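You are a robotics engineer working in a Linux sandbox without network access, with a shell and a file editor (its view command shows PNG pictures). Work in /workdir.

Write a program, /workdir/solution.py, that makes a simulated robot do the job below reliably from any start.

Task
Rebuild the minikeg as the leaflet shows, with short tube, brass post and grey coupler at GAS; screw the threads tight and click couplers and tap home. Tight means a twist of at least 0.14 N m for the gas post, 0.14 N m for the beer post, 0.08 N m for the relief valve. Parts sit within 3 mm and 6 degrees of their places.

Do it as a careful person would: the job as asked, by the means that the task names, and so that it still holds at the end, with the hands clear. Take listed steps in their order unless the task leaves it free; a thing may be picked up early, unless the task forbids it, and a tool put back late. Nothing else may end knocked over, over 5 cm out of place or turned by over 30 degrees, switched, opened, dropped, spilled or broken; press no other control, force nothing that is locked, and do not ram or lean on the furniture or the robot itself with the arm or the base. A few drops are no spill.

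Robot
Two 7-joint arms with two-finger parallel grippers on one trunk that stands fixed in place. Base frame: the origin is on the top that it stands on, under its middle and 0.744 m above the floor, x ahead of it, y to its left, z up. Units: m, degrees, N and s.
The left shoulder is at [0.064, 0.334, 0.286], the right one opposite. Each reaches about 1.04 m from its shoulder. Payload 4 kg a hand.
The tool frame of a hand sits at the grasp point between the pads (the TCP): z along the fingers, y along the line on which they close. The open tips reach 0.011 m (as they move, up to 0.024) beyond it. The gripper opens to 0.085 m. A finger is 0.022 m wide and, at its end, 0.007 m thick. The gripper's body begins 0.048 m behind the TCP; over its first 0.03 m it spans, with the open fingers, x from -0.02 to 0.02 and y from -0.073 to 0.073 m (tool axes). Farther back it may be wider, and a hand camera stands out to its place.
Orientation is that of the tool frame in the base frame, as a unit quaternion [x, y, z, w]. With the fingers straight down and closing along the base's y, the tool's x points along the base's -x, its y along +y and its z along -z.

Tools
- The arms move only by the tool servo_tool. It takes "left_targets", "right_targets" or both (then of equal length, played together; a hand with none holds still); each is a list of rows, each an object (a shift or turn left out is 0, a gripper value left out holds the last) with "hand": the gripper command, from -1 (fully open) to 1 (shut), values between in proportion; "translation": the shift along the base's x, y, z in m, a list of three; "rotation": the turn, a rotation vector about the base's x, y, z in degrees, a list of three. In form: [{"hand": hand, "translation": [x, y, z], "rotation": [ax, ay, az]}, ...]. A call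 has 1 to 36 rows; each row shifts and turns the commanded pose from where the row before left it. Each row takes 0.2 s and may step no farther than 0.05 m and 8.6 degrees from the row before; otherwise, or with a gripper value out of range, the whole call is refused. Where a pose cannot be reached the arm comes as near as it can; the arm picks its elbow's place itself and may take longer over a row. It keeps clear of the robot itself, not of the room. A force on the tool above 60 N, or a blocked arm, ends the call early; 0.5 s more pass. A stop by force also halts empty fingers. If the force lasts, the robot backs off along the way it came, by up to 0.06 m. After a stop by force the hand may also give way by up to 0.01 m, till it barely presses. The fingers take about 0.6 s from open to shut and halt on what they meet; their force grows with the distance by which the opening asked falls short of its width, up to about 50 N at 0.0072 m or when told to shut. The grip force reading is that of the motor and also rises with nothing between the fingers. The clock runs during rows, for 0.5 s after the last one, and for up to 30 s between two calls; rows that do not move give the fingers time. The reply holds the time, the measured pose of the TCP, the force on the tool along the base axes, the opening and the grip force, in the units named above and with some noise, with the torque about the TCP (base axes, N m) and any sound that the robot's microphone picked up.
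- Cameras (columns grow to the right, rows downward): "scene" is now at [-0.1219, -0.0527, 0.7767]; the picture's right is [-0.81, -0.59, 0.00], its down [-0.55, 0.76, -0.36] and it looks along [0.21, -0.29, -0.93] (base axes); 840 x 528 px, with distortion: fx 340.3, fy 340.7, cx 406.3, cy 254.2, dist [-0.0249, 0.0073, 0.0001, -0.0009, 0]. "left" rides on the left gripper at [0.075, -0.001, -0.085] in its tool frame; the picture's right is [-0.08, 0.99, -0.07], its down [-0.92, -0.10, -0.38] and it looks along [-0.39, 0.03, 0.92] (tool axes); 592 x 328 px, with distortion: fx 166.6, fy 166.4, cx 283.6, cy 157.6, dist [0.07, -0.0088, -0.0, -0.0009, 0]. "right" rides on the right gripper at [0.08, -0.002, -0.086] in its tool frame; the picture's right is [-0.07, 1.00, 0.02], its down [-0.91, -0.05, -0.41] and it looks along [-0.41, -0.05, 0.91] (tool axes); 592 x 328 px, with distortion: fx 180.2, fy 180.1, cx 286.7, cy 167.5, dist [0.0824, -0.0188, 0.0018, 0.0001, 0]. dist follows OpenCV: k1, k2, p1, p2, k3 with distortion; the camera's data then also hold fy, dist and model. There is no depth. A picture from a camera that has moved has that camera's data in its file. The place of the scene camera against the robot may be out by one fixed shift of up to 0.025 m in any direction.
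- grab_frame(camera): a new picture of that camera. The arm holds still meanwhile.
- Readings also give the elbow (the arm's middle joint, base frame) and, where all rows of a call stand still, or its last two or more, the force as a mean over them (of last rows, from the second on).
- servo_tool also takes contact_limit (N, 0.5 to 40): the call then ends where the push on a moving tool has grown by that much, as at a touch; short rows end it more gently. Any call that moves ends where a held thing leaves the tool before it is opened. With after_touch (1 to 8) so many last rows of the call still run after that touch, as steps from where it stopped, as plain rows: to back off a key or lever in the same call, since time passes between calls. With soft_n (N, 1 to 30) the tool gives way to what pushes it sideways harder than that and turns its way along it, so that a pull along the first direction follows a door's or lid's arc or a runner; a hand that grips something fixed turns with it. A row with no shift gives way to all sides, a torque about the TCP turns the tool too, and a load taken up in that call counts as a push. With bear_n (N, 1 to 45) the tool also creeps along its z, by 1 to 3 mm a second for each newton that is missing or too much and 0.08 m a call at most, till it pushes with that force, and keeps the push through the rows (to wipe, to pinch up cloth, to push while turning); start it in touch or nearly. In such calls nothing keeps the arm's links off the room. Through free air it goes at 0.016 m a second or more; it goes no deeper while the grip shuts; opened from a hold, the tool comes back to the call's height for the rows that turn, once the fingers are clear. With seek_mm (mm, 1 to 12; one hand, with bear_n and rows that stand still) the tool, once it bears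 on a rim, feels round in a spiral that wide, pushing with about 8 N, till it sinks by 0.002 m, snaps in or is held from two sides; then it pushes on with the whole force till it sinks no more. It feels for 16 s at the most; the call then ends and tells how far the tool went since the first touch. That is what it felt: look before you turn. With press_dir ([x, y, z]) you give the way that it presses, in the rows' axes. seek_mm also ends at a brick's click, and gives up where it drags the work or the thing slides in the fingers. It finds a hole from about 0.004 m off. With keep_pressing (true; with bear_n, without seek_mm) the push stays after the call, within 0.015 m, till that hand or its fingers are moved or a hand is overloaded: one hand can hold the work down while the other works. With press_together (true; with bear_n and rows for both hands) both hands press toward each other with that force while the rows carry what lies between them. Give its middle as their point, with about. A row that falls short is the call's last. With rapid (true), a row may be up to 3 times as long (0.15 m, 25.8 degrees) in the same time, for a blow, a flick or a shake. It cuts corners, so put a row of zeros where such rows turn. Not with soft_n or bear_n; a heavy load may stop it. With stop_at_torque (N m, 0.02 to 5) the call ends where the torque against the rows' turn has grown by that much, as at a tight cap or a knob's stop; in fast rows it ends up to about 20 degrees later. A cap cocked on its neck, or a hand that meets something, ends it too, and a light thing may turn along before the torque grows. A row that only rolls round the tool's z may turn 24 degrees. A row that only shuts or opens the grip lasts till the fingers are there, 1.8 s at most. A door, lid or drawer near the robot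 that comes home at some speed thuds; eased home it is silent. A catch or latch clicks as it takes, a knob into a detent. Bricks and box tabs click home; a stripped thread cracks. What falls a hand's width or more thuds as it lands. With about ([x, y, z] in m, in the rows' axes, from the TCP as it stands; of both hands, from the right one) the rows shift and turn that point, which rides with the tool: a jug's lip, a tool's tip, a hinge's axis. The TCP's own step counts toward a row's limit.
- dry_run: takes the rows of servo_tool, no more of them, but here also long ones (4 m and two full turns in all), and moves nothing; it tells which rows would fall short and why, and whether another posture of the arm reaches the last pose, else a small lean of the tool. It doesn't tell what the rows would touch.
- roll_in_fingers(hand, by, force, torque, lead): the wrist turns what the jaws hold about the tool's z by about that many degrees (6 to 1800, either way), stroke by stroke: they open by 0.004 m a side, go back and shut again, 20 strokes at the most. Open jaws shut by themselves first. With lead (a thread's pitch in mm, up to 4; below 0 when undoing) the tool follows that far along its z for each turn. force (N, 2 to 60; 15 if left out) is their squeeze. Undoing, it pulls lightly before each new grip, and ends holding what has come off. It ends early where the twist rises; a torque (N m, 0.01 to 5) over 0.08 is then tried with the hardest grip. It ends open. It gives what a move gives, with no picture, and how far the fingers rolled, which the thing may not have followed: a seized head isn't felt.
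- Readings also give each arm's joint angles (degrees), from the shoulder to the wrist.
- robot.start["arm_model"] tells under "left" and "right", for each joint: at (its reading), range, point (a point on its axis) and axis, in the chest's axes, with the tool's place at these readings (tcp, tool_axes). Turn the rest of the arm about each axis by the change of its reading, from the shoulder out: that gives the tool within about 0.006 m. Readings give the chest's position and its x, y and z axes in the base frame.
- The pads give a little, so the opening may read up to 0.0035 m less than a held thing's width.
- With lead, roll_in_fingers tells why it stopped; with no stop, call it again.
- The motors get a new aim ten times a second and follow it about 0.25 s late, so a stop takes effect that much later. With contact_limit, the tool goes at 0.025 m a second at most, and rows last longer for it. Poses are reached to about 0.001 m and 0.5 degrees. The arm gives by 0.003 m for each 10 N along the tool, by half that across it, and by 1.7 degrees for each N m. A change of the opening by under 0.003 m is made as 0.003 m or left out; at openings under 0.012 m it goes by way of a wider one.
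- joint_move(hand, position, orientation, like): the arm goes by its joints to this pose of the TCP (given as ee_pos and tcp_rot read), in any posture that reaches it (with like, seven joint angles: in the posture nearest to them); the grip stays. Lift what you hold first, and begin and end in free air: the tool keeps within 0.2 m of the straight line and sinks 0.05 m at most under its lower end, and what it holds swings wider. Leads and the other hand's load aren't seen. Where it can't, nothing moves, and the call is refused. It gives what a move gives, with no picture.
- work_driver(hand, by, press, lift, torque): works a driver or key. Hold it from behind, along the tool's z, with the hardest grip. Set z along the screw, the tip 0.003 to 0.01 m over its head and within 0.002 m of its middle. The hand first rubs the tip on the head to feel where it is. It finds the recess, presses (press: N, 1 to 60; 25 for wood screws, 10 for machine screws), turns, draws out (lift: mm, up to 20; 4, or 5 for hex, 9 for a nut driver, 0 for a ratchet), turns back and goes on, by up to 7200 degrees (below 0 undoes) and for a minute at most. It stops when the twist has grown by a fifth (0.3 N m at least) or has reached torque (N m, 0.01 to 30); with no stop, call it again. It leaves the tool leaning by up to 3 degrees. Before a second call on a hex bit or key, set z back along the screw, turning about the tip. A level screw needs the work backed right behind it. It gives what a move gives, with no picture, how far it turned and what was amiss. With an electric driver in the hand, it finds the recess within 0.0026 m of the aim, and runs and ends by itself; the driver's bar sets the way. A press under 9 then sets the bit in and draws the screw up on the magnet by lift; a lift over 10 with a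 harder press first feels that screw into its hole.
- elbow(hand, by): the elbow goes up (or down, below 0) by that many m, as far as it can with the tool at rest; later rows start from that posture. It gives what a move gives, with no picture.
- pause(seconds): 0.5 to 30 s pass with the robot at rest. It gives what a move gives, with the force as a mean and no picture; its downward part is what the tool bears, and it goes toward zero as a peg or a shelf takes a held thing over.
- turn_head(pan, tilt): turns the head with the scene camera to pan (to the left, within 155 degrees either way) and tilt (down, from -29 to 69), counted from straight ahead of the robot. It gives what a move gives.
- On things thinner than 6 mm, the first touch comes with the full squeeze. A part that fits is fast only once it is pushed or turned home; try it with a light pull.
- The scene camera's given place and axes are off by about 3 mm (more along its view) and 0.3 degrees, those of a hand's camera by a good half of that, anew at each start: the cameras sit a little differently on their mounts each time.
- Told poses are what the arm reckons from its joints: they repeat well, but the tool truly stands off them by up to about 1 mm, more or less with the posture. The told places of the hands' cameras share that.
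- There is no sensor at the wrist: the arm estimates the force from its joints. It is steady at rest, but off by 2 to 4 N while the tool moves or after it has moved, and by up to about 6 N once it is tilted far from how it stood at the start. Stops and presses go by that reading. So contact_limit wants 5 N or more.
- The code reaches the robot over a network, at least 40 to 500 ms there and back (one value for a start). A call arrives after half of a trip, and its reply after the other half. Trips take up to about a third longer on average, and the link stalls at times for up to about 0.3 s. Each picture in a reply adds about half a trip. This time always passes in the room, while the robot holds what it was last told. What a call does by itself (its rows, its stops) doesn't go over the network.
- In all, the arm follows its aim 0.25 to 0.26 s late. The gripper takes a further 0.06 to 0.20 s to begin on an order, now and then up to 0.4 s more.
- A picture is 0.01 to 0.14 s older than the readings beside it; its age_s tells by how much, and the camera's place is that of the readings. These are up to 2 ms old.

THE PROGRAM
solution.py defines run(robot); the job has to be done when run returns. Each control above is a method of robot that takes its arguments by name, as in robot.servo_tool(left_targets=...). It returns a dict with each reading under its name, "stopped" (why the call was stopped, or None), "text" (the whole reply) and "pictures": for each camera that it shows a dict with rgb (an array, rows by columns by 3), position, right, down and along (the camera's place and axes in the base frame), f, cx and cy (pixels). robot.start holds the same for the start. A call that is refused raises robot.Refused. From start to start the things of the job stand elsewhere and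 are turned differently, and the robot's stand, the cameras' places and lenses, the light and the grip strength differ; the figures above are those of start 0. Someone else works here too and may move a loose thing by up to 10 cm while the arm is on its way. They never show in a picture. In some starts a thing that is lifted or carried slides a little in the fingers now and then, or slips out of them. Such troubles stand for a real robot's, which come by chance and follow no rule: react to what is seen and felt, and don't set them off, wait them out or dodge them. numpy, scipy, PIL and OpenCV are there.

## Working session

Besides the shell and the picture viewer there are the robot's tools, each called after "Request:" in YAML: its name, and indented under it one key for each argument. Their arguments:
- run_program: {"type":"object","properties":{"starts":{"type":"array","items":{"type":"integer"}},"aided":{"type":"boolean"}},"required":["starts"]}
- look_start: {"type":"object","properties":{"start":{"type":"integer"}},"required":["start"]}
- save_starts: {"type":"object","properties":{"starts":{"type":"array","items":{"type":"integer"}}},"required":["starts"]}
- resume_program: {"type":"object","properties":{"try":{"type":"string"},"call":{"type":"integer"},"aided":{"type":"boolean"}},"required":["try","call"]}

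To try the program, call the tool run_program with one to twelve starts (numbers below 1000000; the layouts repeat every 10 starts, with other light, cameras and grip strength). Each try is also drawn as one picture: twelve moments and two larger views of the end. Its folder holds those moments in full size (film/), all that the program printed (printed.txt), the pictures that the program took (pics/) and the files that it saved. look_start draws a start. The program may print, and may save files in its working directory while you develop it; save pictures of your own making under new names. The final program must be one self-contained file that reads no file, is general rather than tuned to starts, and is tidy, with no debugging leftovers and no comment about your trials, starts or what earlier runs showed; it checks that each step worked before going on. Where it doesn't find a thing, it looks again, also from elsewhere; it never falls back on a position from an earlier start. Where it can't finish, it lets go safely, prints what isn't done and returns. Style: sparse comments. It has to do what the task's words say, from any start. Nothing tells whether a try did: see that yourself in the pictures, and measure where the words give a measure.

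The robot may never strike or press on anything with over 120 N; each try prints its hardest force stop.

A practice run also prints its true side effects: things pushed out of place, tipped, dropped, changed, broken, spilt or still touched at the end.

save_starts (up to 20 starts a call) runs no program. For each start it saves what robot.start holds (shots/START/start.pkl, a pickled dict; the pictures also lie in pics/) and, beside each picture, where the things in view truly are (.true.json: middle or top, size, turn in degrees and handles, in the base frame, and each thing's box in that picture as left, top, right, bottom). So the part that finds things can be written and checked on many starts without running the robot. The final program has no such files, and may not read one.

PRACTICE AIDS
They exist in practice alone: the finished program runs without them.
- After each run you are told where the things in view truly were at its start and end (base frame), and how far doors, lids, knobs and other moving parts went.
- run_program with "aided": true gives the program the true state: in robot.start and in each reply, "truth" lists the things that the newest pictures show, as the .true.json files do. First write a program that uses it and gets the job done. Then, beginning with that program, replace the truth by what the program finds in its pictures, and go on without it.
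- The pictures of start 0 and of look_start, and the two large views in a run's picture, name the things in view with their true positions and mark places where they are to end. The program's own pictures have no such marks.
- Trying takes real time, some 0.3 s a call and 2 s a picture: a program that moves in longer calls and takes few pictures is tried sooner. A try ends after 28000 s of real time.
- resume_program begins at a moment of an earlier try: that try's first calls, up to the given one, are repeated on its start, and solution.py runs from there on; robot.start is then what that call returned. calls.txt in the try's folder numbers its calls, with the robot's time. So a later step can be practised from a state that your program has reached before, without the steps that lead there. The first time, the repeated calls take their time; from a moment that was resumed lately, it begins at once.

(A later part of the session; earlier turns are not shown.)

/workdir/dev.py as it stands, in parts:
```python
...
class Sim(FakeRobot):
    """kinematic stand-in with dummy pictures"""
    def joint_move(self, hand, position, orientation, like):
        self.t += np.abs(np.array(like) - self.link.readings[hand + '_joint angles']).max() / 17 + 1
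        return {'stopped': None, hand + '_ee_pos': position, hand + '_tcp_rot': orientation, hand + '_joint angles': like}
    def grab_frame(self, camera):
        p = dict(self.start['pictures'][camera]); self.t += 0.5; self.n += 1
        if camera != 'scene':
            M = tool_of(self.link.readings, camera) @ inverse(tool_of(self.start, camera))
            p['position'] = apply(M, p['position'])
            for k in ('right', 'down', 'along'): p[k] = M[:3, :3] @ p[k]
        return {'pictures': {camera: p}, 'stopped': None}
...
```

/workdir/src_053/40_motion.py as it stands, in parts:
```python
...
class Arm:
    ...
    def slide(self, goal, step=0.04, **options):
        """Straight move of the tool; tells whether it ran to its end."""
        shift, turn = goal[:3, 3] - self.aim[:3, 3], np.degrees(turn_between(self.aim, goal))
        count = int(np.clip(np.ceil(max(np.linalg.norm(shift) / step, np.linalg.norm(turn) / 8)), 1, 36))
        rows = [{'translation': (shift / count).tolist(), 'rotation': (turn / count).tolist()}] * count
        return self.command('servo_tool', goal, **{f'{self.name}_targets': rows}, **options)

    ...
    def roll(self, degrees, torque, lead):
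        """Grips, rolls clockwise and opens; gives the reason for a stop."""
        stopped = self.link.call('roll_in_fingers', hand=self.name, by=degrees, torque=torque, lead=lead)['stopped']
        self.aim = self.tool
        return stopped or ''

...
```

```bash
cd /workdir && cat src/60_survey.py; cat src/20_parts.py
```

```text
# ---------------------------------------------------------------- looking round

BUSY = 1.15


@dataclass(eq=False)
class Site:
    """Where a part may be: within a radius of a spot, in a hole that deep, or in a seat; and how likely that is."""
    spot: np.ndarray
    radius: float
    promise: float
    depth: float = 0.0
    seat: Seat = None

    @property
    def wide(self):
        return self.radius > 0.1

    def obstacle(self, kinds):
        if self.wide:
            return column(self.spot, self.radius, 0.05)
        height = max(LENGTH[part.kind] - part.buried for part, _ in stances([*kinds, 'poppet'], self.spot, self.depth))
        return column(self.spot, max(self.radius, 0.045), height)


class Survey:
    """Finds the keg, the furniture and the parts, and finds them again when they have moved."""

    def __init__(self, eyes):
        self.eyes, self.arms, self.planner, self.scene = eyes, eyes.arms, eyes.planner, eyes.scene
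        self.leads, self.barren, self.sweeps_left = [], [], 2

    def room(self):
        eyes, scene = self.eyes, self.scene
        behind = Obstacle(pose([-0.7, 0, 0]), np.array([0.5, 2, 2]))
        scene.unknown = [behind, column([0, 0, 0], 2, 0.26)]
        for arm in self.arms:
            eyes.park(arm)
        overviews = [eyes.from_head(pan) for pan in (-50, 50, 0)]
        sightings = [find_keg(view, KEG, np.array([0.3, 0, 0]), (0.5, 0.9), 0.015) for view in overviews]
        share, rough = max(sightings, key=lambda sighting: sighting[0])
        for spot in np.array([[0.3, -0.3, 0], [0.3, 0, 0], [0.3, 0.3, 0], [0.3, -0.6, 0], [0.3, 0.6, 0]]):
            if share < 0.42:
                share, rough = find_keg(eyes.look(spot + KEG_TOP * UP, 0.3, 15), KEG, spot, (0.35, 0.35), 0.01)
        if share < 0.42:
            raise Impasse('the keg is not in sight')
        scene.keg = raised(rough, -rough[2, 3])
        scene.unknown = [behind] + [Obstacle(pose(scene.keg[:3, 3]) @ spin('z', turn) @ pose([1.2, 0, 0]), np.array([1, 2, 0.28]))
                                    for turn in range(0, 360, 90)]
        views = self.calibrate()
        for view, (share, T) in zip(overviews, sightings):
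            view.T = pose((scene.keg - (T if share > 0.42 else rough))[:3, 3]) @ view.T
        for view in views + overviews:
            view.mask(scene.furniture(), scene.table_z)
        for _ in range(4):
            scene.table = find_table(views + overviews, scene, [arm.base for arm in self.arms])
            share, leaflet = find_leaflet(views + overviews, scene)
            if share > 0.45:
                break
            views.append(eyes.look(scene.keg[:3, 3], 0.45, 25, unlike=views[-2:]))
        else:
            raise Impasse('the leaflet is not in sight')
        scene.leaflet = leaflet
        scene.unknown = [column([0, 0, scene.table_z], 2, 0.135)]
        views = eyes.sweep(scene.keg[:3, 3], 0.53, views, 12)
        scene.blocks = find_blocks(views, scene)
        self.leads = self.holes() + self.busy_sites(views, Site(scene.keg[:3, 3], 0.51, 0))
        self.search()

    def calibrate(self):
        """Fits the keg's pose and the true places of the hands' cameras to views from all round and to a touch."""
        scene, views, poses = self.scene, [], []
        for arm in self.arms:
            taken = []
            for slant in (15, 15, 35, 35):
                try:
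                    taken.append(self.eyes.look(scene.keg[:3, 3] + 0.16 * UP, 0.18, slant, [arm], taken))
                except Trouble:
                    continue
                share, T = find_keg(taken[-1], KEG, scene.keg[:3, 3], (0.16, 0.16), 0.01)
                if share > 0.4:
                    views.append(taken[-1])
                    poses.append(T)
        if len(views) < 3:
            raise Trouble('the hands do not see the keg')
        scene.keg = min(poses, key=lambda T: sum(np.abs(T - other).sum() for other in poses)).copy()
        scene.keg[:3, 3] = np.median([T[:3, 3] for T in poses], axis=0)

        def keg(x):
            return pose(x[:3]) @ scene.keg @ spin('z', x[3])

        def fix(x, arm):
            return pose(*x[4:].reshape(2, 2, 3)[self.arms.index(arm)])

        def adjust(height_spread):
            sights = [(v, KEG_PORTS, lambda x, v=v: v.tool @ inverse(v.tool @ fix(x, v.arm)) @ keg(x)) for v in views]
            return refine(sights, [0.005, 0.005, height_spread, 1] + [0.003] * 12, (6, 5, 4, 3, 2, 1.5, 1.2, 1.2))
        scene.keg = keg(adjust(0.01))
        felt = self.touch([apply(scene.keg, PORTS[name] + BOSS_TOP * MM * UP) for name in ('GAS', 'BEER')])
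        if np.isinf(felt):
            raise Trouble('the keg is not where it was seen')
        scene.keg[2, 3] = felt - BOSS_TOP * MM
        x = adjust(0.1 * MM)
        scene.keg, scene.table_z = keg(x), keg(x)[2, 3]
        for view in views:
            view.arm.camera_fix = fix(x, view.arm)
            view.T = view.tool @ view.arm.camera_fix @ inverse(view.tool) @ view.T
        return views

    def touch(self, tops):
        """Height felt with shut fingers about one of some points; minus infinity if nothing is there."""
        goals = [from_above(top + (tip_reach(0) + 7 * MM) * UP, a) for top in tops for a in range(0, 360, 30)]
        way = self.eyes.go(self.eyes.handiest(goals, WIDE, 0.025))
        arm = way.arm
        arm.set_opening(0)
        height = arm.tool[2, 3] - tip_reach(0) if arm.feel(way.goal) and arm.lower(15 * MM) else -np.inf
        arm.rise(0.035)
        arm.set_opening(WIDE)
        return height

    def needed(self):
        """The kinds of parts that must be lying about."""
        accounted = [*self.scene.fitted] + [arm.load for arm in self.arms if arm.load]
        return Counter(seat.kind for seat in STEPS) - Counter(thing.kind for thing in accounted)

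    def missing(self):
        return list((self.needed() - Counter(part.kind for part in self.scene.loose)).elements())

    def note(self, part):
        """Adds a loose part; of too many alike, the least certain is dropped. Of two posts, the yellower is the brass one."""
        loose = self.scene.loose
        loose.append(part)
        kinds = POSTS if part.kind in POSTS else [part.kind]
        alike = sorted((other for other in loose if other.kind in kinds), key=lambda other: (other.share < SURE, -other.evidence))
        if len(alike) > sum(self.needed()[kind] for kind in kinds):
            loose.remove(alike.pop())
        if len(alike) == len(kinds) == 2:
            for other, kind in zip(sorted(alike, key=lambda other: -other.yellow), POSTS):
                loose[loose.index(other)] = replace(other, kind=kind)

    def holes(self):
        return [Site(apply(block.T, [x, 0, block.half[2]]), 0.005, 2 if block.half[2] > 0.015 else 0.2, 2 * block.half[2] - 4 * MM)
                for block in self.scene.blocks if block.half[1] > block.half[2] for x in (-0.062, 0, 0.062)]

    def busy_sites(self, views, area):
        """The spots in an area that look as if a part lay there, and a few that might."""
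        scene = self.scene
        known = [o for part in scene.loose if part.share > SURE for o in part.obstacles(5 * MM)]
        for view in views:
            view.mask(scene.furniture() + known, scene.table_z)
        spots = busy_spots(views, scene, scene.blocks + [arm.plate for arm in self.arms] + known)
        sites = [Site(spot, 0.028, min(score, BUSY)) for score, spot in spots if flat_distance(spot, area.spot) < area.radius + 0.04
                 and not (area.promise and any(np.linalg.norm(spot - other) < 0.02 for other in self.barren))]
        return sites[:min(sum(site.promise == BUSY for site in sites), len(self.missing())) + 3]

    def perches(self):
        """Where a part may be other than on the table: in a hole, on a block or the keg, or in its seat."""
        scene = self.scene
        tops = [Site(apply(block.T, block.half * UP), 0.095, 0) for block in scene.blocks]
        tops.append(Site(apply(scene.keg, KEG_TOP * UP), 0.085, 0))
        return self.holes() + tops + [Site(seat.at(scene, seat.rests)[:3, 3], 0.004, 0, seat=seat) for seat in scene.empty_seats()[:1]]

    def lose(self, spot):
        """Notes that a part has gone astray near a spot."""
        for site in self.perches():
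            apart = max(flat_distance(site.spot, spot) - site.radius, site.radius / 10)
            if apart < 0.03 + site.radius:
                self.leads.append(replace(site, promise=BUSY - 0.002 - apart))
        spot = np.array([*spot[:2], self.scene.table_z])
        self.leads += [Site(spot, 0.16, BUSY - 0.02), Site(spot, 0.32, 0.9)]

    def search(self):
        """Follows the leads, the likeliest first and the whole table last, till all parts are accounted for."""
        scene = self.scene
        site = Site(scene.table[:3, 3], 0.8, 0)
        self.leads += [site] * (self.sweeps_left > 0)
        sought = self.missing()
        try:
            while self.leads:
                unsure = [part.kind for part in scene.loose if part.share < SURE and part.kind in sought]
                site = max(self.leads, key=lambda lead: lead.promise - 0.01 * flat_distance(lead.spot, site.spot))
                if not (kinds := self.missing() + unsure * int(site.promise > 0.95)):
                    break
                scene.unknown = [lead.obstacle(kinds) for lead in self.leads if lead.promise or len(self.leads) == 1]
                self.leads.remove(site)
                with suppress(Trouble):
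                    self.follow(site, kinds)
        finally:
            self.leads, self.barren, scene.unknown = [], [], []

    def resurvey(self, site):
        """Pictures of the whole table, in which the blocks are found afresh."""
        scene, blocks = self.scene, self.scene.blocks
        self.sweeps_left -= 1
        scene.blocks, scene.unknown = [], scene.unknown + blocks
        try:
            views = self.eyes.sweep(site.spot, site.radius, least=10)
            blocks = max(find_blocks(views, scene), blocks, key=len)
        finally:
            scene.blocks = blocks
        for view in views:
            view.mask(blocks, scene.table_z)
        self.leads += [replace(perch, promise=0.8) for perch in self.perches()]
        return views

    def follow(self, site, kinds):
        scene = self.scene
        if site.wide:
            views = self.eyes.sweep(site.spot, site.radius) if site.promise else self.resurvey(site)
            self.review(views)
            self.leads += self.busy_sites(views, site)
        elif site.seat and site.seat.home == site.seat.rests:
            scene.unknown = []
            if site.seat.kind in self.missing() and self.feels_seated(site.seat):
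                scene.fill(site.seat, site.seat.at(scene, site.seat.home))
        elif site.radius > PERCH or all(o.distance(site.spot + 0.012 * UP) > 0.01 for part in scene.loose for o in part.obstacles()):
            if part := self.examine(site, kinds + [part.kind for part in scene.loose if not part.buried and site.promise == BUSY]):
                return self.note(part)
            self.barren.append(site.spot)
            if site.promise > BUSY and not site.depth:
                self.lose(site.spot)
            elif site.promise == BUSY:
                self.leads.append(Site(site.spot, 0.16, BUSY - 0.02))

    def examine(self, site, kinds):
        """The part, of one of these kinds, that close-ups show at a site."""
        scene, on_table = self.scene, site.spot[2] < self.scene.table_z + MM
        options, views = stances(sorted(set(kinds)), site.spot, site.depth), []
        aim, distance = site.spot + (0.03 if site.depth else 0.015) * UP, max(0.145, 2 * site.radius)
        known = [o for part in scene.loose + scene.fitted_parts() * (not site.seat) for o in part.obstacles(2 * MM)]
        solid = known + scene.furniture() if on_table else known
        if site.seat:
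            options = [(part, period) for part, period in options if part.kind == site.seat.kind and part.T[2, 2] > 0.9]
        elif on_table and 'long tube' in kinds:
            options += leanings(site.spot, solid + [arm.plate for arm in self.arms])

        def possible(part):
            borne = on_table or site.radius < PERCH or abs(scene.ground(part.middle)[2] - site.spot[2]) < 3 * MM
            return borne and all(o.distance(part.spine).min() > 0 for o in solid)
        found = None
        for slant in (15, 35, 35, 15) if options else ():
            try:
                views.append(self.eyes.look(aim, distance, slant, unlike=views))
            except Trouble:
                break
            views[-1].mask(known, site.spot[2])
            for body in scene.bodies():
                views[-1].erase(*body)
            if len(views) < 2:
                continue
            if not (guesses := recognise(views, options, site.spot, site.radius, possible)):
                return None
            best = guesses[0]
            latest, length = support(views[-1:], best.solids, best.T)
            share = min(best.share, latest + 0.1 if length > 20 else SURE)
            found = best if share > FOUND and best.evidence > 35 else None
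            if share < GONE or found and share > SURE and not best.sprawls and not in_doubt(guesses):
                break
            if best.sprawls or site.radius > PERCH:
                aim, distance = best.middle + 5 * MM * UP, max(0.145, 1.5 * LENGTH[best.kind])
        return by_its_ends(views, found) if found and found.sprawls else found

    def review(self, views):
        """Forgets the loose parts that the views show to be gone."""
        for part in list(self.scene.loose):
            near = [view for view in views if view.shows(part.middle[None], 0.25)[0]]
            if near:
                T = best_shift(near, part.solids, part.T, disc(3 * MM, MM))[1]
                share, length = support(near, part.solids, T)
                if share < GONE and length > 60:
                    self.doubt(part)

    def doubt(self, part):
        """Has a part looked for afresh, beginning where it was thought to be."""
        if part in self.scene.loose:
            self.scene.loose.remove(part)
        hole = [site for site in self.perches() if max(site.radius, flat_distance(site.spot, part.middle)) < 0.01]
        self.leads.append(replace(hole[0], promise=2) if hole else Site(self.scene.ground(part.middle), 0.02, 2))

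    def confirm(self, arm, part):
        """Corrects a loose part's pose by a picture from the hand that is about to take it."""
        view = self.eyes.from_hand(arm, part.middle[2])
        self.review([view])
        if part not in self.scene.loose:
            raise Trouble(f'the {part.kind} is no longer where it was')
        part.T = polish([view], replace(part, T=best_shift([view], part.solids, part.T, disc(3 * MM, 0.6 * MM))[1]), MM, 0.1 * MM).T

    def sight_keg(self, view):
        """Corrects the keg's pose by a picture; tells whether that shows the keg's top about there."""
        scene, solids = self.scene, self.scene.keg_solids()
        rough = best_shift([view], solids, scene.keg, disc(5 * MM, MM))[1]
        T = fit_level([view], solids, rough, [2 * MM, 2 * MM, 0.01 * MM, 0.5], (3, 2, 1.5, 1.2))
        share, length = support([view], solids, T)
        if share < 0.4 or length < 90 or view.eye[2] < scene.table_z + KEG_TOP + 0.045:
            return False
        scene.keg = T
        return True

    def follow_keg(self):
        """Finds the keg afresh, with the hand that holds a part if one does."""
        scene, views = self.scene, []
        for _ in range(3):
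            views.append(self.eyes.look(scene.keg[:3, 3] + 0.16 * UP, 0.25, 25, [arm for arm in self.arms if arm.load], views))
            share, T = find_keg(views[-1], scene.keg_solids(), scene.keg[:3, 3], (0.16, 0.16), 0.01 * MM)
            if share > 0.38:
                scene.keg = T
                return
        raise Trouble('the keg is not in sight')

    def look_at_keg(self, point, unlike):
        view = self.eyes.look(point, 0.17, 30, unlike=unlike)
        if not self.sight_keg(view):
            self.follow_keg()
        return view

    def shows_seated(self, view, seat):
        """Whether a picture shows a poppet's stem at its seat, or a tube's flange over the dark hole of its boss."""
        if seat.kind == 'poppet':
            stem = SHAPES['poppet'][1:2]
            vote, T = best_shift([view], stem, seat.at(self.scene, seat.home), disc(1.6 * MM, 0.5 * MM))
            return view.shows(apply(T, stem[0].corners)).mean() > 0.45 and vote > 0.17 * support([view], stem, T)[1]
        mouth = disc(8 * MM, 0.7 * MM)
        points, radii = apply(seat.at(self.scene, BOSS_TOP), mouth), np.linalg.norm(mouth, axis=1)
        light = sample(view.rgb, view.project(points)).mean(1)
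        return view.shows(points).all() and np.percentile(light[radii < 4.5 * MM], 75) > 0.7 * np.median(light[radii > 6 * MM])

    def feels_seated(self, seat):
        top = apply(seat.at(self.scene, seat.home), LENGTH[seat.kind] * UP)
        return abs(self.touch([top]) - top[2] - MM) < 2.5 * MM

    def is_seated(self, seat, views):
        """Whether an unsecured part is in its seat: by these pictures, else by closer ones, else by touch."""
        if any(self.shows_seated(view, seat) for view in views):
            return True
        closer = []
        for _ in range(2):
            closer.append(self.look_at_keg(seat.at(self.scene, 170)[:3, 3], closer))
            if self.shows_seated(closer[-1], seat):
                return True
        return self.feels_seated(seat)

    def audit(self, views=()):
        for seat in self.scene.unsecured():
            if not self.is_seated(seat, views):
                print(f'The {seat.kind} is missing from the {seat.port} port')
                del self.scene.fitted[seat]
                self.lose(seat.at(self.scene, 0)[:3, 3])

    def spout_error(self, seat):
        """Degrees by which the part that rests in a seat is turned from its place."""
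        views = []
        for _ in range(2):
            views.append(self.look_at_keg(seat.at(self.scene, seat.rests + 30)[:3, 3], views))
        part = Part(seat.kind, seat.at(self.scene, seat.rests))
        part = turned_tries(views, part, part.middle, range(0, 360, 4), disc(2 * MM, 0.7 * MM))[0][1]
        return heading((inverse(seat.at(self.scene, 0)) @ part.T)[:3, 0])

    def sag(self, arm):
        """How much farther out along its axis than thought the hand's camera shows what the hand holds."""
        view, T = View(self.eyes.picture(arm.name)), arm.tool @ inverse(arm.camera_fix) @ arm.load.T
        half, tip = arm.opening / 2 / MM, tip_reach(arm.opening) / MM
        pads = [box([-11, y - 4, tip - 45], [11, y + 4, tip], place=inverse(arm.load.T), weight=0) for y in (-half - 4, half + 4)]
        solids = SHAPES[arm.load.kind] + pads
        rough = best_shift([view], solids, T, np.outer(np.arange(-4, 12, 0.4) * MM, -T[:3, 2]))[1]
        fine = refine([(view, solids, lambda x: rough @ pose(x * UP))], [MM], (2, 1.5, 1.2))[0]
        return -(inverse(T) @ rough)[2, 3] - fine


# ---------------------------------------------------------------- the kit (sizes in mm, origin at a part's foot)

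def post(paint):
    return [Solid([(0, 13), (26, 13)], paint, sides=6), Solid([(26, 12.7), (29, 12.6), (29.6, 11.2)], paint, weight=0.5),
            Solid([(29.6, 7.6), (46.7, 7.6), (48, 6.3)], paint), hole(0, 9.8), hole(48, 4.1)]


def coupler(paint):
    return [Solid([(0, 14.4), (38.6, 14.4), (42, 11.9)], paint), Solid([(3, 16.5), (10.2, 16.5)], paint), hole(0, 10.2)]


def tube(length, radius=4.3):
    return [Solid([(length - 1.3, 8), (length, 8)]), Solid([(0, radius), (length - 1.3, radius)]), hole(length, 3.5)]


def pipe(start, end, radius, **more):
    """A steel pipe between two points (x, z)."""
    out, up = np.subtract(end, start)
    place = pose([start[0] * MM, 0, start[1] * MM]) @ spin('y', np.degrees(np.arctan2(out, up)))
    return Solid([(0, radius), (np.hypot(out, up), radius)], place=place, **more)


SHAPES = {
    'relief valve': [Solid([(8.8, 10), (26, 10), (27, 9)], 'red'), Solid([(0, 4.3), (8.8, 4.3)], 'brass', weight=1.5),
                     Solid([(27, 2.2), (29, 2.2)], 'pin', weight=0.5)],
    'short tube': tube(44),
    'long tube': tube(127),
    'poppet': [Solid([(7.5, 5.9), (20, 6.1)]), Solid([(20, 2.9), (39.5, 2.9), (41, 1.8)]), Solid([(0, 2.8), (7.5, 2.8)], weight=0.5)],
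    'gas post': post('brass'),
    'beer post': post('steel'),
    'gas coupler': coupler('grey') + [pipe((14.3, 30), (35.5, 30), 3.6, weight=1.5)],
    'beer coupler': coupler('black') + [hole(42, 5.5)],
    'tap': [Solid([(15, 9.9), (38.7, 9.9), (41, 7.5)]), Solid([(41, 4), (69.4, 7), (73, 5.5)], 'blue'),
            Solid([(0, 5), (15, 5)], weight=0.3), pipe((9.8, 30.3), (39.7, 30.3), 3.5), pipe((39.7, 30.3), (46, 21), 3.5, weight=0.5)],
}

# Of thin, shiny parts that lie on their side, a picture shows the highlight rather than the outline.
HIGHLIGHTS = {
    'short tube': tube(44, 3),
    'long tube': tube(127, 3),
    'poppet': [Solid([(8.5, 5), (19, 5)], weight=0.7), Solid([(19, 1.9), (40, 1.9), (41, 1.3)]), Solid([(0.3, 1.7), (8.5, 1.7)])],
}
TUBE_ENDS = [Solid([(125.7, 7.6), (127, 7.6)]), Solid([(0.1, 4.3), (125.7, 4.3)], weight=0), hole(0, 3.8)]

POSTS = ('gas post', 'beer post')
LENGTH = {kind: max(s.corners[:, 2].max() for s in solids if s.paint != 'hole') for kind, solids in SHAPES.items()}

# How a part can rest: its tilt, its roll about its own axis, and the turn after which it looks the same.
RESTS = {
    'relief valve': [(90, 0, 360), (0, 0, 0), (180, 0, 0)],
    'short tube': [(0, 0, 0), (84.6, 0, 360), (180, 0, 0)],
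    'long tube': [(88.2, 0, 360), (0, 0, 0)],
    'poppet': [(0, 0, 0), (90, 0, 360)],
    'gas post': [(90, 0, 360), (0, 0, 60), (180, 0, 60)],
    'beer post': [(90, 0, 360), (0, 0, 60), (180, 0, 60)],
    'gas coupler': [(93.5, 73, 360), (93.5, -73, 360), (0, 0, 360), (180, 0, 360)],
    'beer coupler': [(93.9, 0, 360), (0, 0, 0), (180, 0, 0)],
    'tap': [(90, 82, 360), (90, -82, 360), (0, 0, 360)],
}


def resting(kind, tilt, roll):
    """Pose of a part that rests on z = 0 with its middle over the origin."""
    T = spin('y', tilt) @ spin('z', roll) @ pose([0, 0, -LENGTH[kind] / 2])
    return raised(T, -min(apply(T, s.corners)[:, 2].min() for s in SHAPES[kind] if s.paint != 'hole'))


# How deep a part may stand in a block's hole.
SINKS = {'relief valve': 8.8 * MM, 'short tube': 42 * MM, 'long tube': 125 * MM, 'poppet': 7.5 * MM, 'tap': 15 * MM}

PORTS = {'GAS': np.array([-58, 0, 0]) * MM, 'BEER': np.array([58, 0, 0]) * MM, 'lid': np.array([0, -32, 0]) * MM}


def port(name, paint):
    place = pose(PORTS[name])
    return [Solid([(141.4, 16), (142.2, 16)], paint, place=place),
            Solid([(142.2, 9.15), (152.3, 9.15), (153.4, 8)], place=place, weight=0.3), hole(152, 5.3, place=place)]


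KEG_RADIUS, KEG_TOP, BOSS_TOP = 96 * MM, 142 * MM, 153.4
KEG_PORTS = port('GAS', 'red') + port('BEER', 'blue')
KEG_BODY = [Solid([(9, 94.5), (123, 94.5), (141.2, 83)], sides=48, weight=0.3), Solid([(0, 96), (9, 96)], 'black', 48, weight=0.3)]
KEG_LID = [Solid([(141.2, 1), (142, 1)], stretch=(32, 56), weight=0.3), hole(152, 5, place=pose(PORTS['lid']))]
KEG = KEG_BODY + KEG_PORTS + KEG_LID
BAIL = [pipe(a, b, 2.2).moved(pose(0.151 * UP) @ spin('x', -90)) for a, b in pairwise([(-20, 10), (-14, 44), (14, 44), (20, 10)])]
BAIL += [pipe((x, 143), (x, 153), 2.2).moved(pose([0, 0.01, 0])) for x in (-20, 20)]

TABLE = np.array([0.75, 1.4])
LEAFLET = [box([-1, -210, 0], [0, 210, 305], place=spin('y', -30)), box([-193, -210, 0], [-2, 210, 1])]
BLOCKS = np.array([[190, 60, 40], [190, 60, 20], [190, 20, 60], [190, 40, 60]]) * MM
```

```bash
cd /workdir && awk '{printf "%s %s %s; ", $1,$2,$4} NR%6==0{print ""}' runs/054_start148/calls.txt | sed 's/servo_tool/S/g; s/joint_move/J/g; s/grab_frame/G/g; s/roll_in_fingers/ROLL/g' | sed -n '80,135p'; ls runs/054_start148/pics | grep png | tail -45 | tr '\n' ' '; cat crop.py | head -50; cat dev.py | head -80
```

```text
475 1050.2 S; 476 1050.9 S; 477 1051.7 S; 478 1052.5 S; 479 1053.3 S; 480 1054.0 S; 
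481 1054.8 S; 482 1055.6 S; 483 1056.4 S; 484 1057.2 S; 485 1057.9 S; 486 1058.9 S; 
487 1066.7 ROLL; 488 1070.3 S; 489 1078.5 ROLL; 490 1082.2 S; 491 1090.4 ROLL; 492 1094.1 S; 
493 1102.3 ROLL; 494 1105.8 S; 495 1113.7 ROLL; 496 1117.2 S; 497 1125.4 ROLL; 498 1129.2 S; 
499 1137.3 ROLL; 500 1140.9 S; 501 1149.0 ROLL; 502 1152.6 S; 503 1160.7 ROLL; 504 1164.5 S; 
505 1172.6 ROLL; 506 1176.2 S; 507 1184.3 ROLL; 508 1187.9 S; 509 1210.5 ROLL; 510 1211.3 S; 
511 1212.6 S; 512 1212.7 G; 513 1215.2 S; 514 1216.6 J; 515 1219.3 J; 516 1222.1 J; 
517 1224.8 J; 518 1224.9 G; 519 1225.8 S; 520 1229.2 S; 521 1230.8 S; 522 1232.2 S; 
523 1234.6 J; 524 1236.8 J; 525 1240.9 J; 526 1244.0 S; 527 1244.8 S; 528 1245.5 S; 
529 1246.3 S; 530 1247.1 S; 531 1248.1 S; 532 1249.4 S; 533 1250.8 S; 534 1253.5 J; 
535 1256.0 J; 536 1258.4 J; 537 1260.9 J; 538 1261.0 G; 539 1263.6 J; 540 1263.6 G; 
541 1266.4 S; 542 1269.1 J; 543 1269.2 G; 544 1270.1 S; 545 1273.5 S; 546 1274.6 S; 
547 1276.0 S; 548 1281.3 J; 549 1283.3 J; 550 1283.4 G; 551 1283.6 G; 552 1284.8 S; 
553 1285.6 S; 554 1286.4 S; 555 1287.2 S; 556 1288.0 S; 557 1288.8 S; 558 1289.5 S; 
559 1290.3 S; 560 1291.1 S; 561 1291.8 S; 562 1292.6 S; 563 1293.4 S; 564 1294.4 S; 
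565 1295.5 S; 566 1296.9 S; 567 1298.1 J; 568 1299.4 S; 569 1299.4 G; 570 1300.5 S; 
571 1303.1 S; 572 1304.3 S; 573 1305.4 S; 574 1306.6 S; 575 1307.8 J; 576 1309.0 S; 
577 1309.8 S; 578 1313.2 S; 579 1314.3 S; 580 1315.1 S; 581 1315.9 S; 582 1316.7 S; 
583 1317.4 S; 584 1318.2 S; 585 1319.0 S; 586 1319.8 S; 587 1320.5 S; 588 1322.7 S; 
589 1324.7 S; 590 1325.5 S; 591 1326.9 S; 592 1326.9 G; 593 1330.1 S; 594 1332.7 J; 
595 1335.1 J; 596 1339.7 J; 597 1344.2 J; 598 1344.3 G; 599 1345.2 S; 600 1348.6 S; 
601 1349.8 S; 602 1351.1 S; 603 1355.7 J; 604 1357.2 J; 605 1358.3 S; 606 1361.5 J; 
607 1361.6 G; 608 1363.1 J; 609 1363.2 G; 610 1366.0 J; 611 1366.1 G; 612 1368.7 J; 
613 1368.7 G; 614 1371.0 J; 615 1371.1 G; 616 1376.4 J; 617 1376.5 G; 618 1378.8 J; 
619 1378.8 G; 620 1381.3 J; 621 1381.4 G; 622 1382.8 J; 623 1382.9 G; 624 1385.8 J; 
625 1385.8 G; 626 1387.3 J; 627 1387.3 G; 628 1389.3 J; 629 1391.2 J; 630 1391.2 G; 
631 1394.0 J; 632 1394.0 G; 633 1396.4 J; 634 1396.5 G; 635 1398.3 J; 636 1398.4 G; 
637 1403.2 S; 638 1405.8 J; 639 1405.8 G; 640 1406.8 S; 641 1410.1 S; 642 1411.6 S; 
643 1413.0 S; 644 1414.3 J; 645 1417.5 S; 646 1418.2 S; 647 1419.0 S; 648 1419.8 S; 
649 1420.6 S; 650 1421.5 S; 651 1422.7 S; 652 1424.1 S; 653 1426.7 J; 654 1426.8 G; 
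655 1428.8 J; 656 1428.8 G; 657 1431.8 S; 658 1434.4 J; 659 1436.8 J; 660 1439.6 J; 
661 1442.3 J; 662 1445.0 J; 663 1445.0 G; 664 1446.0 S; 665 1449.3 S; 666 1450.5 S; 
667 1451.9 S; 668 1455.0 J; 669 1457.8 J; 670 1459.1 J; 671 1462.2 S; 672 1463.0 S; 
673 1463.7 S; 674 1464.5 S; 675 1465.3 S; 676 1466.3 S; 677 1467.2 S; 678 1468.6 S; 
679 1470.1 J; 680 1472.2 J; 681 1474.5 J; 682 1474.5 G; 683 1479.0 J; 684 1479.0 G; 
685 1481.6 S; 686 1484.1 J; 687 1484.2 G; 688 1485.1 S; 689 1488.5 S; 690 1490.1 S; 
691 1491.5 S; 692 1494.2 J; 693 1496.8 J; 694 1496.8 G; 695 1497.0 G; 696 1498.3 S; 
697 1499.1 S; 698 1499.9 S; 699 1500.7 S; 700 1501.5 S; 701 1502.2 S; 702 1503.0 S; 
703 1503.8 S; 704 1504.6 S; 705 1505.3 S; 706 1506.1 S; 707 1506.9 S; 708 1507.7 S; 
709 1508.5 S; 710 1509.2 S; 711 1510.0 S; 712 1510.8 S; 713 1511.6 S; 714 1512.3 S; 
715 1513.1 S; 716 1513.9 S; 717 1514.7 S; 718 1515.4 S; 719 1516.2 S; 720 1517.0 S; 
721 1519.6 S; 722 1520.5 S; 723 1521.3 S; 724 1522.7 S; 725 1522.8 G; 726 1524.5 S; 
727 1527.3 J; 728 1530.2 J; 729 1530.3 G; 730 1531.2 S; 731 1534.6 S; 732 1535.7 S; 
733 1537.1 S; 734 1539.7 J; 735 1542.1 J; 736 1542.2 G; 737 1542.4 G; 738 1543.8 S; 
739 1544.5 S; 740 1545.3 S; 741 1546.1 S; 742 1546.9 S; 743 1547.7 S; 744 1548.4 S; 
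745 1549.2 S; 746 1550.0 S; 747 1550.8 S; 748 1551.5 S; 749 1552.3 S; 750 1553.3 S; 
751 1554.7 S; 752 1556.0 J; 753 1557.3 J; 754 1558.3 S; 755 1558.3 G; 756 1559.5 S; 
757 1562.1 S; 758 1563.2 S; 759 1564.4 S; 760 1565.7 S; 761 1566.8 J; 762 1567.8 S; 
763 1568.6 S; 764 1571.9 S; 765 1572.9 S; 766 1573.7 S; 767 1574.5 S; 768 1575.2 S; 
769 1576.0 S; 770 1576.8 S; 771 1577.6 S; 772 1578.3 S; 773 1579.1 S; 774 1579.9 S; 
775 1582.1 S; 776 1583.2 S; 777 1584.0 S; 778 1585.4 S; 779 1585.5 G; 780 1588.2 J; 
781 1590.7 J; 502_left.png 505_left.png 513_right.png 521_right.png 522_right.png 567_right.png 574_right.png 596_right.png 598_right.png 601_right.png 608_right.png 609_right.png 628_right.png 651_right.png 657_left.png 667_left.png 669_left.png 671_left.png 673_left.png 675_left.png 677_left.png 679_left.png 681_left.png 683_left.png 685_left.png 687_left.png 690_left.png 692_left.png 694_left.png 696_left.png 699_left.png 714_left.png 717_left.png 724_right.png 743_right.png 745_right.png 748_right.png 755_right.png 756_right.png 787_right.png 791_right.png 798_right.png 799_right.png 817_right.png 842_right.png import sys; sys.path.insert(0,'/workdir/src')
from base0 import *
def crop(f, at, half=50, sc=4, gamma=0.8):
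    d=pickle.load(open(f,'rb')); c=Cam(d); u=c.project(np.array(at))
    M=np.array([[-sc,0,sc*(half+u[0])],[0,-sc,sc*(half+u[1])]],float)
    im=cv2.warpAffine(d['rgb'][:,:,::-1],M,(2*half*sc,2*half*sc),flags=cv2.INTER_CUBIC)
    im=(255*(im/255.)**gamma).astype(np.uint8)
    cv2.putText(im,f.split('/')[-1][:-4],(5,18),0,0.6,(0,255,255),1)
    return im
def grid(ims,n):
    ims=list(ims)
    while len(ims)%n: ims.append(ims[0]*0)
    return np.vstack([np.hstack(ims[i:i+n]) for i in range(0,len(ims),n)])
import glob, pickle, sys, os
for _f in sorted(glob.glob('/workdir/src/[1-8][0-9]_*.py')):
    exec(compile(open(_f).read(), _f, 'exec'))
def tool_of(r, h):
    T = pose(r[h + '_ee_pos']); T[:3, :3] = Rotation.from_quat(r[h + '_tcp_rot']).as_matrix(); return T
def load0(f, h):
    d = pickle.load(open(f, 'rb')); v = View(d, tool_of(d['read'], h) if h != 'scene' else None); v.d = d; return v
def overlay(v, items, at, half=45, sc=4, gamma=0.8, label='', flip=False, edges=False):
    u = v.project(np.array(at)); s = -sc if flip else sc
    M = np.array([[s, 0, sc * half - s * u[0]], [0, s, sc * half - s * u[1]]], float)
    src = v.rgb[:, :, ::-1]
    if edges:
        e = v.tensor[..., 0] + v.tensor[..., 2]; src = np.repeat((255 * e / (e + 12))[..., None], 3, 2)
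    im = cv2.warpAffine(np.ascontiguousarray(src), M, (int(2 * half * sc),) * 2, flags=cv2.INTER_CUBIC)
    im = (255 * np.clip(im / 255., 0, 1) ** gamma).astype(np.uint8)
    for solids, T in items:
        _, uv, n, w, outer = v.edges_of(solids, T)
        ok = sample(v.usable, uv) > 0.9
        for p, o, k in zip(uv @ M[:, :2].T + M[:, 2], outer, ok):
            x, y = np.round(p).astype(int)
            if 0 <= x < im.shape[1] - 1 and 0 <= y < im.shape[0] - 1: im[y:y + 1, x:x + 1] = ((0, 255, 0) if o else (255, 255, 0)) if k else (0, 0, 255)
    cv2.putText(im, label, (3, 14), 0, 0.45, (0, 255, 255), 1)
    return im
def grid(ims, n):
    ims = list(ims)
    while len(ims) % n: ims.append(ims[0] * 0)
    return np.vstack([np.hstack(ims[i:i + n]) for i in range(0, len(ims), n)])
import json
from PIL import Image
def sets(tag): return sorted(glob.glob(f'/workdir/data/{tag}_start*'), key=lambda s: int(s.split('start')[-1]))
CAMFIX = pickle.load(open('/workdir/camfix.pkl', 'rb'))
def picture_files(run):
    return [f for f in sorted(glob.glob(run + '/pics/*.png'), key=lambda f: int(os.path.basename(f).split('_')[0])) if not os.path.basename(f).startswith('000_')]
def read_picture(f):
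    d = json.load(open(f[:-4] + '.json')); d['rgb'] = np.array(Image.open(f).convert('RGB')); return d
def load_set(run, want=lambda p: True, fixed=True):
    rec = pickle.load(open(run + '/rec.pkl', 'rb')); out = []
    files = picture_files(run); assert len(files) == len(rec['pics']), (len(files), len(rec['pics']))
    for f, p in zip(files, rec['pics']):
        if not want(p): continue
        h = p['camera']; d = read_picture(f)
        v = View(d, tool_of(p['read'], h) if h != 'scene' else None); v.cam, v.tag, v.read, v.truth, v.file, v.d = h, p['tag'], p['read'], p['truth'], f, d
        v.opening = p['read'].get(h + '_gripper_width'); out.append(v)
        if h != 'scene' and fixed:
            v.T = v.tool @ CAMFIX[run[-2:], h] @ inverse(v.tool) @ v.T
            v.mask(finger_boxes(v.tool, v.opening), 0)
    return out, list(rec['truth'].values())
KIND = {'short dip tube': 'short tube', 'long dip tube': 'long tube', 'keg tap': 'tap'}
np.set_printoptions(precision=2, suppress=True, linewidth=170)
def closeups(run):
    V, truth = load_set(run, lambda p: '[' in p['tag'])
    z = [t for t in truth if t['name'] == 'party minikeg'][0]['foot_top_z'][0]
    for t in truth:
        W = [v for v in V if v.tag == t['name'] + str(t['centre'])]
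        if W: yield KIND.get(t['name'], t['name']), t, W, z

class FakeRobot:
    Refused = RuntimeError
def fake(run):
    rec = pickle.load(open(run + '/rec.pkl', 'rb')); r = FakeRobot(); r.start = rec['start']; link = Link(r)
    return link, [Arm(link, 'left'), Arm(link, 'right')]
def layout_truth(run):
    n = int(run.split('start')[-1]) % 10
    return list(pickle.load(open(glob.glob(f'/workdir/runs/00[67]_start2{n}')[0] + '/rec.pkl', 'rb'))['truth'].values())
class Sim(FakeRobot):
    """kinematic stand-in with dummy pictures"""
    def joint_move(self, hand, position, orientation, like):
        self.t += np.abs(np.array(like) - self.link.readings[hand + '_joint angles']).max() / 17 + 1
        return {'stopped': None, hand + '_ee_pos': position, hand + '_tcp_rot': orientation, hand + '_joint angles': like}
    def grab_frame(self, camera):
        p = dict(self.start['pictures'][camera]); self.t += 0.5; self.n += 1
        if camera != 'scene':
            M = tool_of(self.link.readings, camera) @ inverse(tool_of(self.start, camera))
            p['position'] = apply(M, p['position'])
            for k in ('right', 'down', 'along'): p[k] = M[:3, :3] @ p[k]
        return {'pictures': {camera: p}, 'stopped': None}
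def sim(run):
    rec = pickle.load(open(run + '/rec.pkl', 'rb')); r = Sim(); r.start = rec['start']; link = r.link = Link(r); r.t = r.n = 0
    arms = [Arm(link, 'left'), Arm(link, 'right')]; scene = Scene(); planner = Planner(arms, scene); eyes = Eyes(link, arms, planner)
    if 'scene' in rec: scene.table_z, scene.table, scene.leaflet, scene.keg = rec['scene']
```

```bash
cd /workdir && sed -n 1,260p src/40_motion.py
```

```text
# ---------------------------------------------------------------- the robot

def tip_reach(opening):
    """How far the fingertips stand beyond the TCP."""
    return -0.0327 + np.sqrt(0.05715 ** 2 - (opening / 2 - 0.0057) ** 2)


def hand_balls(opening):
    """Balls (x, y, z, radius) that cover the hand; the first PAD_BALLS of them are the pads."""
    half, tip = opening / 2, tip_reach(opening)
    spots = [(0, 0.004)] + [(x, z) for x in (-0.0075, 0.0075) for z in (0.004, 0.017, 0.029)]
    pads = [(x, s * (half + 0.0035), tip - z, 0.0045) for s in (-1, 1) for x, z in spots]
    near, far = np.array([half + 0.012, tip - 0.05]), np.array([0.046 + 0.13 * opening, -0.062 - 0.17 * opening])
    links = [(0, s * y, z, 0.021) for s in (-1, 1) for y, z in np.linspace(near, far, 3)]
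    body = [(0, -0.02, -0.07, 0.026), (0, 0.02, -0.07, 0.026), (-0.044, 0, -0.094, 0.021), (0.08, 0, -0.095, 0.031)]
    body += [(0.062, y, -0.152, 0.027) for y in (-0.03, 0, 0.03)] + [(0, 0, -z, 0.045) for z in (0.122, 0.16, 0.2, 0.24)]
    return np.array(pads + links + body)


PAD_BALLS, WIDE, LIGHT_GIVE = 14, 0.085, 1.2 * MM


def part_balls(kind):
    """Balls that cover a part, in its own frame."""
    balls = []
    for a, b, radius in (solid.cylinder() for solid in SHAPES[kind] if solid.paint != 'hole'):
        length = np.linalg.norm(b - a)
        inset = min(radius, length / 2) * unit(b - a)
        balls += [[*centre, radius] for centre in np.linspace(a + inset, b - inset, int(length / 0.015) + 1)]
    return np.array(balls)


@dataclass
class Obstacle:
    """A box, or a cylinder round its z, with its middle at T."""
    T: np.ndarray
    half: np.ndarray
    round: bool = False

    def distance(self, points):
        local = np.abs((points - self.T[:3, 3]) @ self.T[:3, :3])
        x, y, z = np.moveaxis(local, -1, 0)
        over = [np.hypot(x, y) - self.half[0]] if self.round else [x - self.half[0], y - self.half[1]]
        over = np.array(over + [z - self.half[2]])
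        return np.sqrt((np.maximum(over, 0) ** 2).sum(0)) + np.minimum(over.max(0), 0)

    def hides(self, eye, points):
        """Whether the obstacle stands between the eye and each point."""
        start, ends = apply(inverse(self.T), eye), apply(inverse(self.T), points)
        rate = ends - start + 1e-12
        a, b = (-self.half - start) / rate, (self.half - start) / rate
        enter, leave = np.minimum(a, b), np.maximum(a, b)
        if self.round:
            square = (rate[..., :2] ** 2).sum(-1)
            middle = -(rate[..., :2] @ start[:2]) / square
            chord = middle ** 2 - (start[:2] @ start[:2] - self.half[0] ** 2) / square
            chord = np.where(chord > 0, np.sqrt(np.abs(chord)), -9)
            enter[..., :2], leave[..., :2] = (middle - chord)[..., None], (middle + chord)[..., None]
        return np.maximum(enter.max(-1), 0) < np.minimum(leave.min(-1), 1)


def column(foot, radius, height):
    return Obstacle(pose(np.add(foot, height / 2 * UP)), np.array([radius, radius, height / 2]), True)


def rod(a, b, radius):
    axis = unit(b - a)
    across = np.cross(UP, axis)
    T = pose((a + b) / 2, unit(across + 1e-9) * np.arccos(np.clip(axis[2], -1, 1)))
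    return Obstacle(T, np.array([radius, radius, np.linalg.norm(b - a) / 2]), True)


def rods(solids, T, margin):
    """Obstacles round the solids of a body."""
    cylinders = [solid.cylinder() for solid in solids if solid.paint != 'hole']
    return [rod(*apply(T, [a - margin * unit(b - a), b + margin * unit(b - a)]), radius + margin) for a, b, radius in cylinders]


def finger_boxes(tool, opening):
    """Boxes round what a hand's camera sees of its own gripper."""
    half, tip = opening / 2, tip_reach(opening)
    boxes = [Obstacle(pose([0, 0, -0.078]), np.array([0.022, 0.05, 0.033]))]
    for s in (-1, 1):
        near, far = np.array([0, s * (half + 0.012), tip - 0.04]), np.array([0, s * (0.032 + 0.13 * opening), -0.075])
        link = pose((near + far) / 2) @ spin('x', -np.degrees(np.arctan2(*(near - far)[1:])))
        boxes += [Obstacle(pose([0, s * (half + 0.0035), tip - 0.025]), np.array([0.012, 0.0047, 0.025])),
                  Obstacle(pose([0, s * (half + 0.011), tip - 0.03]), np.array([0.009, 0.007, 0.026])),
                  Obstacle(link, np.array([0.021, 0.017, np.linalg.norm(near - far) / 2 + 0.008]))]
    return [Obstacle(tool @ b.T, b.half) for b in boxes]


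MAST = [column([0, 0, 0], 0.055, 0.12), Obstacle(pose([-0.005, 0, 0.14]), np.array([0.075, 0.04, 0.08])),
        rod(np.array([0, 0, 0.15]), np.array([-0.15, 0, 0.72]), 0.028), column([-0.14, 0, 0.68], 0.13, 0.25)]


class Link:
    """The robot's controls, their newest readings, and how many push fits have been heard to click and not to pop."""

    def __init__(self, robot):
        self.robot = robot
        self.readings = dict(robot.start)
        self.knocks = self.clicks = 0

    def call(self, control, **arguments):
        try:
            reply = getattr(self.robot, control)(**arguments)
        except self.robot.Refused as refusal:
            raise Refusal(f'{control} was refused: {refusal}')
        self.readings.update(reply)
        heard = str(reply.get('heard'))
        self.clicks += heard.count('snap') + heard.count('click') - heard.count('pop')
        return reply


class Arm:
    """One arm: its readings, its kinematics and its plain moves. The aim is the pose last commanded."""

    def __init__(self, link, name):
        self.link, self.name = link, name
        start = link.robot.start
        model = start['arm_model'][name]
        origin, axes = np.array(start['chest position']), np.array(start['chest axes']).T
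        self.zero = np.radians(model['at'])
        self.low, self.high = np.radians(model['range']).T
        self.pivots = origin + np.array(model['point']) @ axes.T
        self.axes = unit(np.array(model['axis']) @ axes.T)
        self.tcp, self.tool_axes = origin + axes @ model['tcp'], axes @ np.array(model['tool_axes']).T
        self.base = self.pivots[0] * [1, 1, 0]
        self.rest = self.base + [0.17, 0.29 * np.sign(self.base[1]), 0.36]
        self.plate = Obstacle(pose(self.base), np.array([0.054, 0.054, 0.02]))
        self.camera_fix = np.eye(4)
        self.aim, self.load = self.tool, None

    def reading(self, what):
        return np.array(self.link.readings[f'{self.name}_{what}'], float)

    @property
    def tool(self):
        T = pose(self.reading('ee_pos'))
        T[:3, :3] = Rotation.from_quat(self.reading('tcp_rot')).as_matrix()
        return T

    @property
    def joints(self):
        return np.radians(self.reading('joint angles'))

    @property
    def opening(self):
        return float(self.reading('gripper_width'))

    @property
    def force(self):
        return np.linalg.norm(self.reading('ft_force'))

    def forward(self, q):
        """For each posture: the tool's pose, and a point on and the direction of each joint's axis."""
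        change = np.atleast_2d(q) - self.zero
        R, t = np.tile(np.eye(3), (len(change), 1, 1)), np.zeros((len(change), 3))
        pivots, axes = [], []
        for pivot, axis, angle in zip(self.pivots, self.axes, change.T[:, :, None, None]):
            pivots.append(R @ pivot + t)
            axes.append(R @ axis)
            K = np.cross(np.eye(3), axis)
            R = R @ (np.eye(3) + np.sin(angle) * K + (1 - np.cos(angle)) * (K @ K))
            t = pivots[-1] - R @ pivot
        T = np.tile(np.eye(4), (len(change), 1, 1))
        T[:, :3, :3], T[:, :3, 3] = R @ self.tool_axes, R @ self.tcp + t
        return T, np.stack(pivots, 1), np.stack(axes, 1)

    def solve(self, goals, q, rounds=14):
        """Postures for tool poses, from the seeds q whose third joint is kept; also whether each is valid."""
        q = np.array(q, float)
        for _ in range(rounds):
            T, pivots, axes = self.forward(q)
            turn = Rotation.from_matrix(goals[:, :3, :3] @ T[:, :3, :3].transpose(0, 2, 1)).as_rotvec()
            error = np.hstack([goals[:, :3, 3] - T[:, :3, 3], 0.3 * turn])
            J = np.concatenate([np.cross(axes, T[:, None, :3, 3] - pivots), 0.3 * axes], 2)
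            J[:, 2] = 0
            step = (J @ np.linalg.solve(J.transpose(0, 2, 1) @ J + 5e-5 * np.eye(6), error[..., None]))[..., 0]
            q += step / np.maximum(1, np.abs(step).max(1, keepdims=True) / 0.7)
        q = (q + np.pi) % (2 * np.pi) - np.pi
        margin = np.radians([8, 5, 8, 1.2, 8, 4, 7])
        within = ((q > self.low + margin) & (q < self.high - margin)).all(1) & (q[:, 3] > np.radians(13))
        return q, within & (np.linalg.norm(error, axis=1) < 0.001)

    def seeds(self, goals, swivel):
        """Elbow-up postures close to those for the tool poses."""
        wrist = goals[:, :3, 3] - 0.31 * goals[:, :3, 2] - self.pivots[1]
        ahead = np.cross(self.axes[1], UP)
        out = np.hypot(wrist[:, 0], wrist[:, 1])
        span = np.clip(np.hypot(out, wrist[:, 2]), 0.2, 0.73)
        q = np.zeros((len(goals), 7))
        q[:, 0] = self.zero[0] + self.axes[0, 2] * (np.arctan2(wrist[:, 1], wrist[:, 0]) - np.arctan2(ahead[1], ahead[0]))
        q[:, 1] = np.arctan2(out, wrist[:, 2]) - np.arccos((0.421 ** 2 + span ** 2 - 0.314 ** 2) / (2 * 0.421 * span))
        q[:, 3] = np.pi - np.arccos((0.421 ** 2 + 0.314 ** 2 - span ** 2) / (2 * 0.421 * 0.314))
        q[:, 2] = swivel
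        T, _, axes = self.forward(q)
        bend = np.cross(T[:, :3, 2], goals[:, :3, 2])
        q[:, 4] = angle_about(axes[:, 4], axes[:, 5], bend)
        q[:, 5] = np.clip(np.arctan2(np.linalg.norm(bend, axis=1), (T[:, :3, 2] * goals[:, :3, 2]).sum(1)), 0.3, 2.2)
        T, _, axes = self.forward(q)
        q[:, 6] = angle_about(axes[:, 6], T[:, :3, 1], goals[:, :3, 1])
        return q

    def balls(self, q, opening, load=None):
        """Centres and radii of balls that cover pads, hand, load, forearm and upper arm, in this order."""
        T, pivots, _ = self.forward(q)
        hand = hand_balls(opening)
        if load is not None:
            carried = part_balls(load.kind)
            hand = np.vstack([hand, np.column_stack([apply(load.T, carried[:, :3]), carried[:, 3]])])
        centres = [hand[:, :3] @ T[:, :3, :3].transpose(0, 2, 1) + T[:, None, :3, 3]]
        for a, b, count in ((5, 3, 6), (3, 1, 7)):
            share = np.arange(count)[:, None] / count
            centres.append(pivots[:, None, a] * (1 - share) + pivots[:, None, b] * share)
        return np.concatenate(centres, 1), np.concatenate([hand[:, 3], np.full(6, 0.055), np.full(7, 0.062)])

    def limbs(self):
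        """The arm as it stands now, as obstacles."""
        T, pivots, _ = self.forward(self.joints)
        T, pivots = T[0], pivots[0]
        beyond = [(a - 0.05 * unit(b - a), b + 0.05 * unit(b - a)) for a, b in (pivots[[1, 3]], pivots[[3, 5]])]
        return [column(self.base, 0.05, 0.33), rod(*beyond[0], 0.06), rod(*beyond[1], 0.055),
                rod(apply(T, [0, 0, -0.35]), apply(T, [0, 0, -0.1]), 0.05),
                Obstacle(T @ pose([0.02, 0, -0.07]), np.array([0.08, 0.075, 0.1]))]

    def command(self, control, aim, **arguments):
        """Runs a move. A stop that it did not ask for is trouble, and a third knock ends the job."""
        stopped = self.link.call(control, **arguments)['stopped']
        self.aim = self.tool if stopped else aim
        if stopped and 'left the tool' in stopped:
            raise Trouble('it has slipped out of the hand')
        if stopped and not {'contact_limit', 'stop_at_torque'} & set(arguments):
            self.link.knocks += 1
            raise (Impasse if self.link.knocks > 2 else Trouble)(stopped)
        return not stopped

    def slide(self, goal, step=0.04, **options):
        """Straight move of the tool; tells whether it ran to its end."""
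        shift, turn = goal[:3, 3] - self.aim[:3, 3], np.degrees(turn_between(self.aim, goal))
        count = int(np.clip(np.ceil(max(np.linalg.norm(shift) / step, np.linalg.norm(turn) / 8)), 1, 36))
        rows = [{'translation': (shift / count).tolist(), 'rotation': (turn / count).tolist()}] * count
        return self.command('servo_tool', goal, **{f'{self.name}_targets': rows}, **options)

    def miss(self, goal):
        """Distance from a pose, with a turn counted at a lever of 0.1 m."""
        return np.linalg.norm(goal[:3, 3] - self.tool[:3, 3]) + 0.1 * np.linalg.norm(turn_between(self.tool, goal))

    def settle(self, goal):
        """Straight move through free air, checked at its end."""
        for _ in range(2):
            self.slide(goal, 0.015)
            if self.miss(goal) < 2.5 * MM:
                return
            self.aim = self.tool
        raise Trouble('the hand does not get to its place')

    def feel(self, goal):
```

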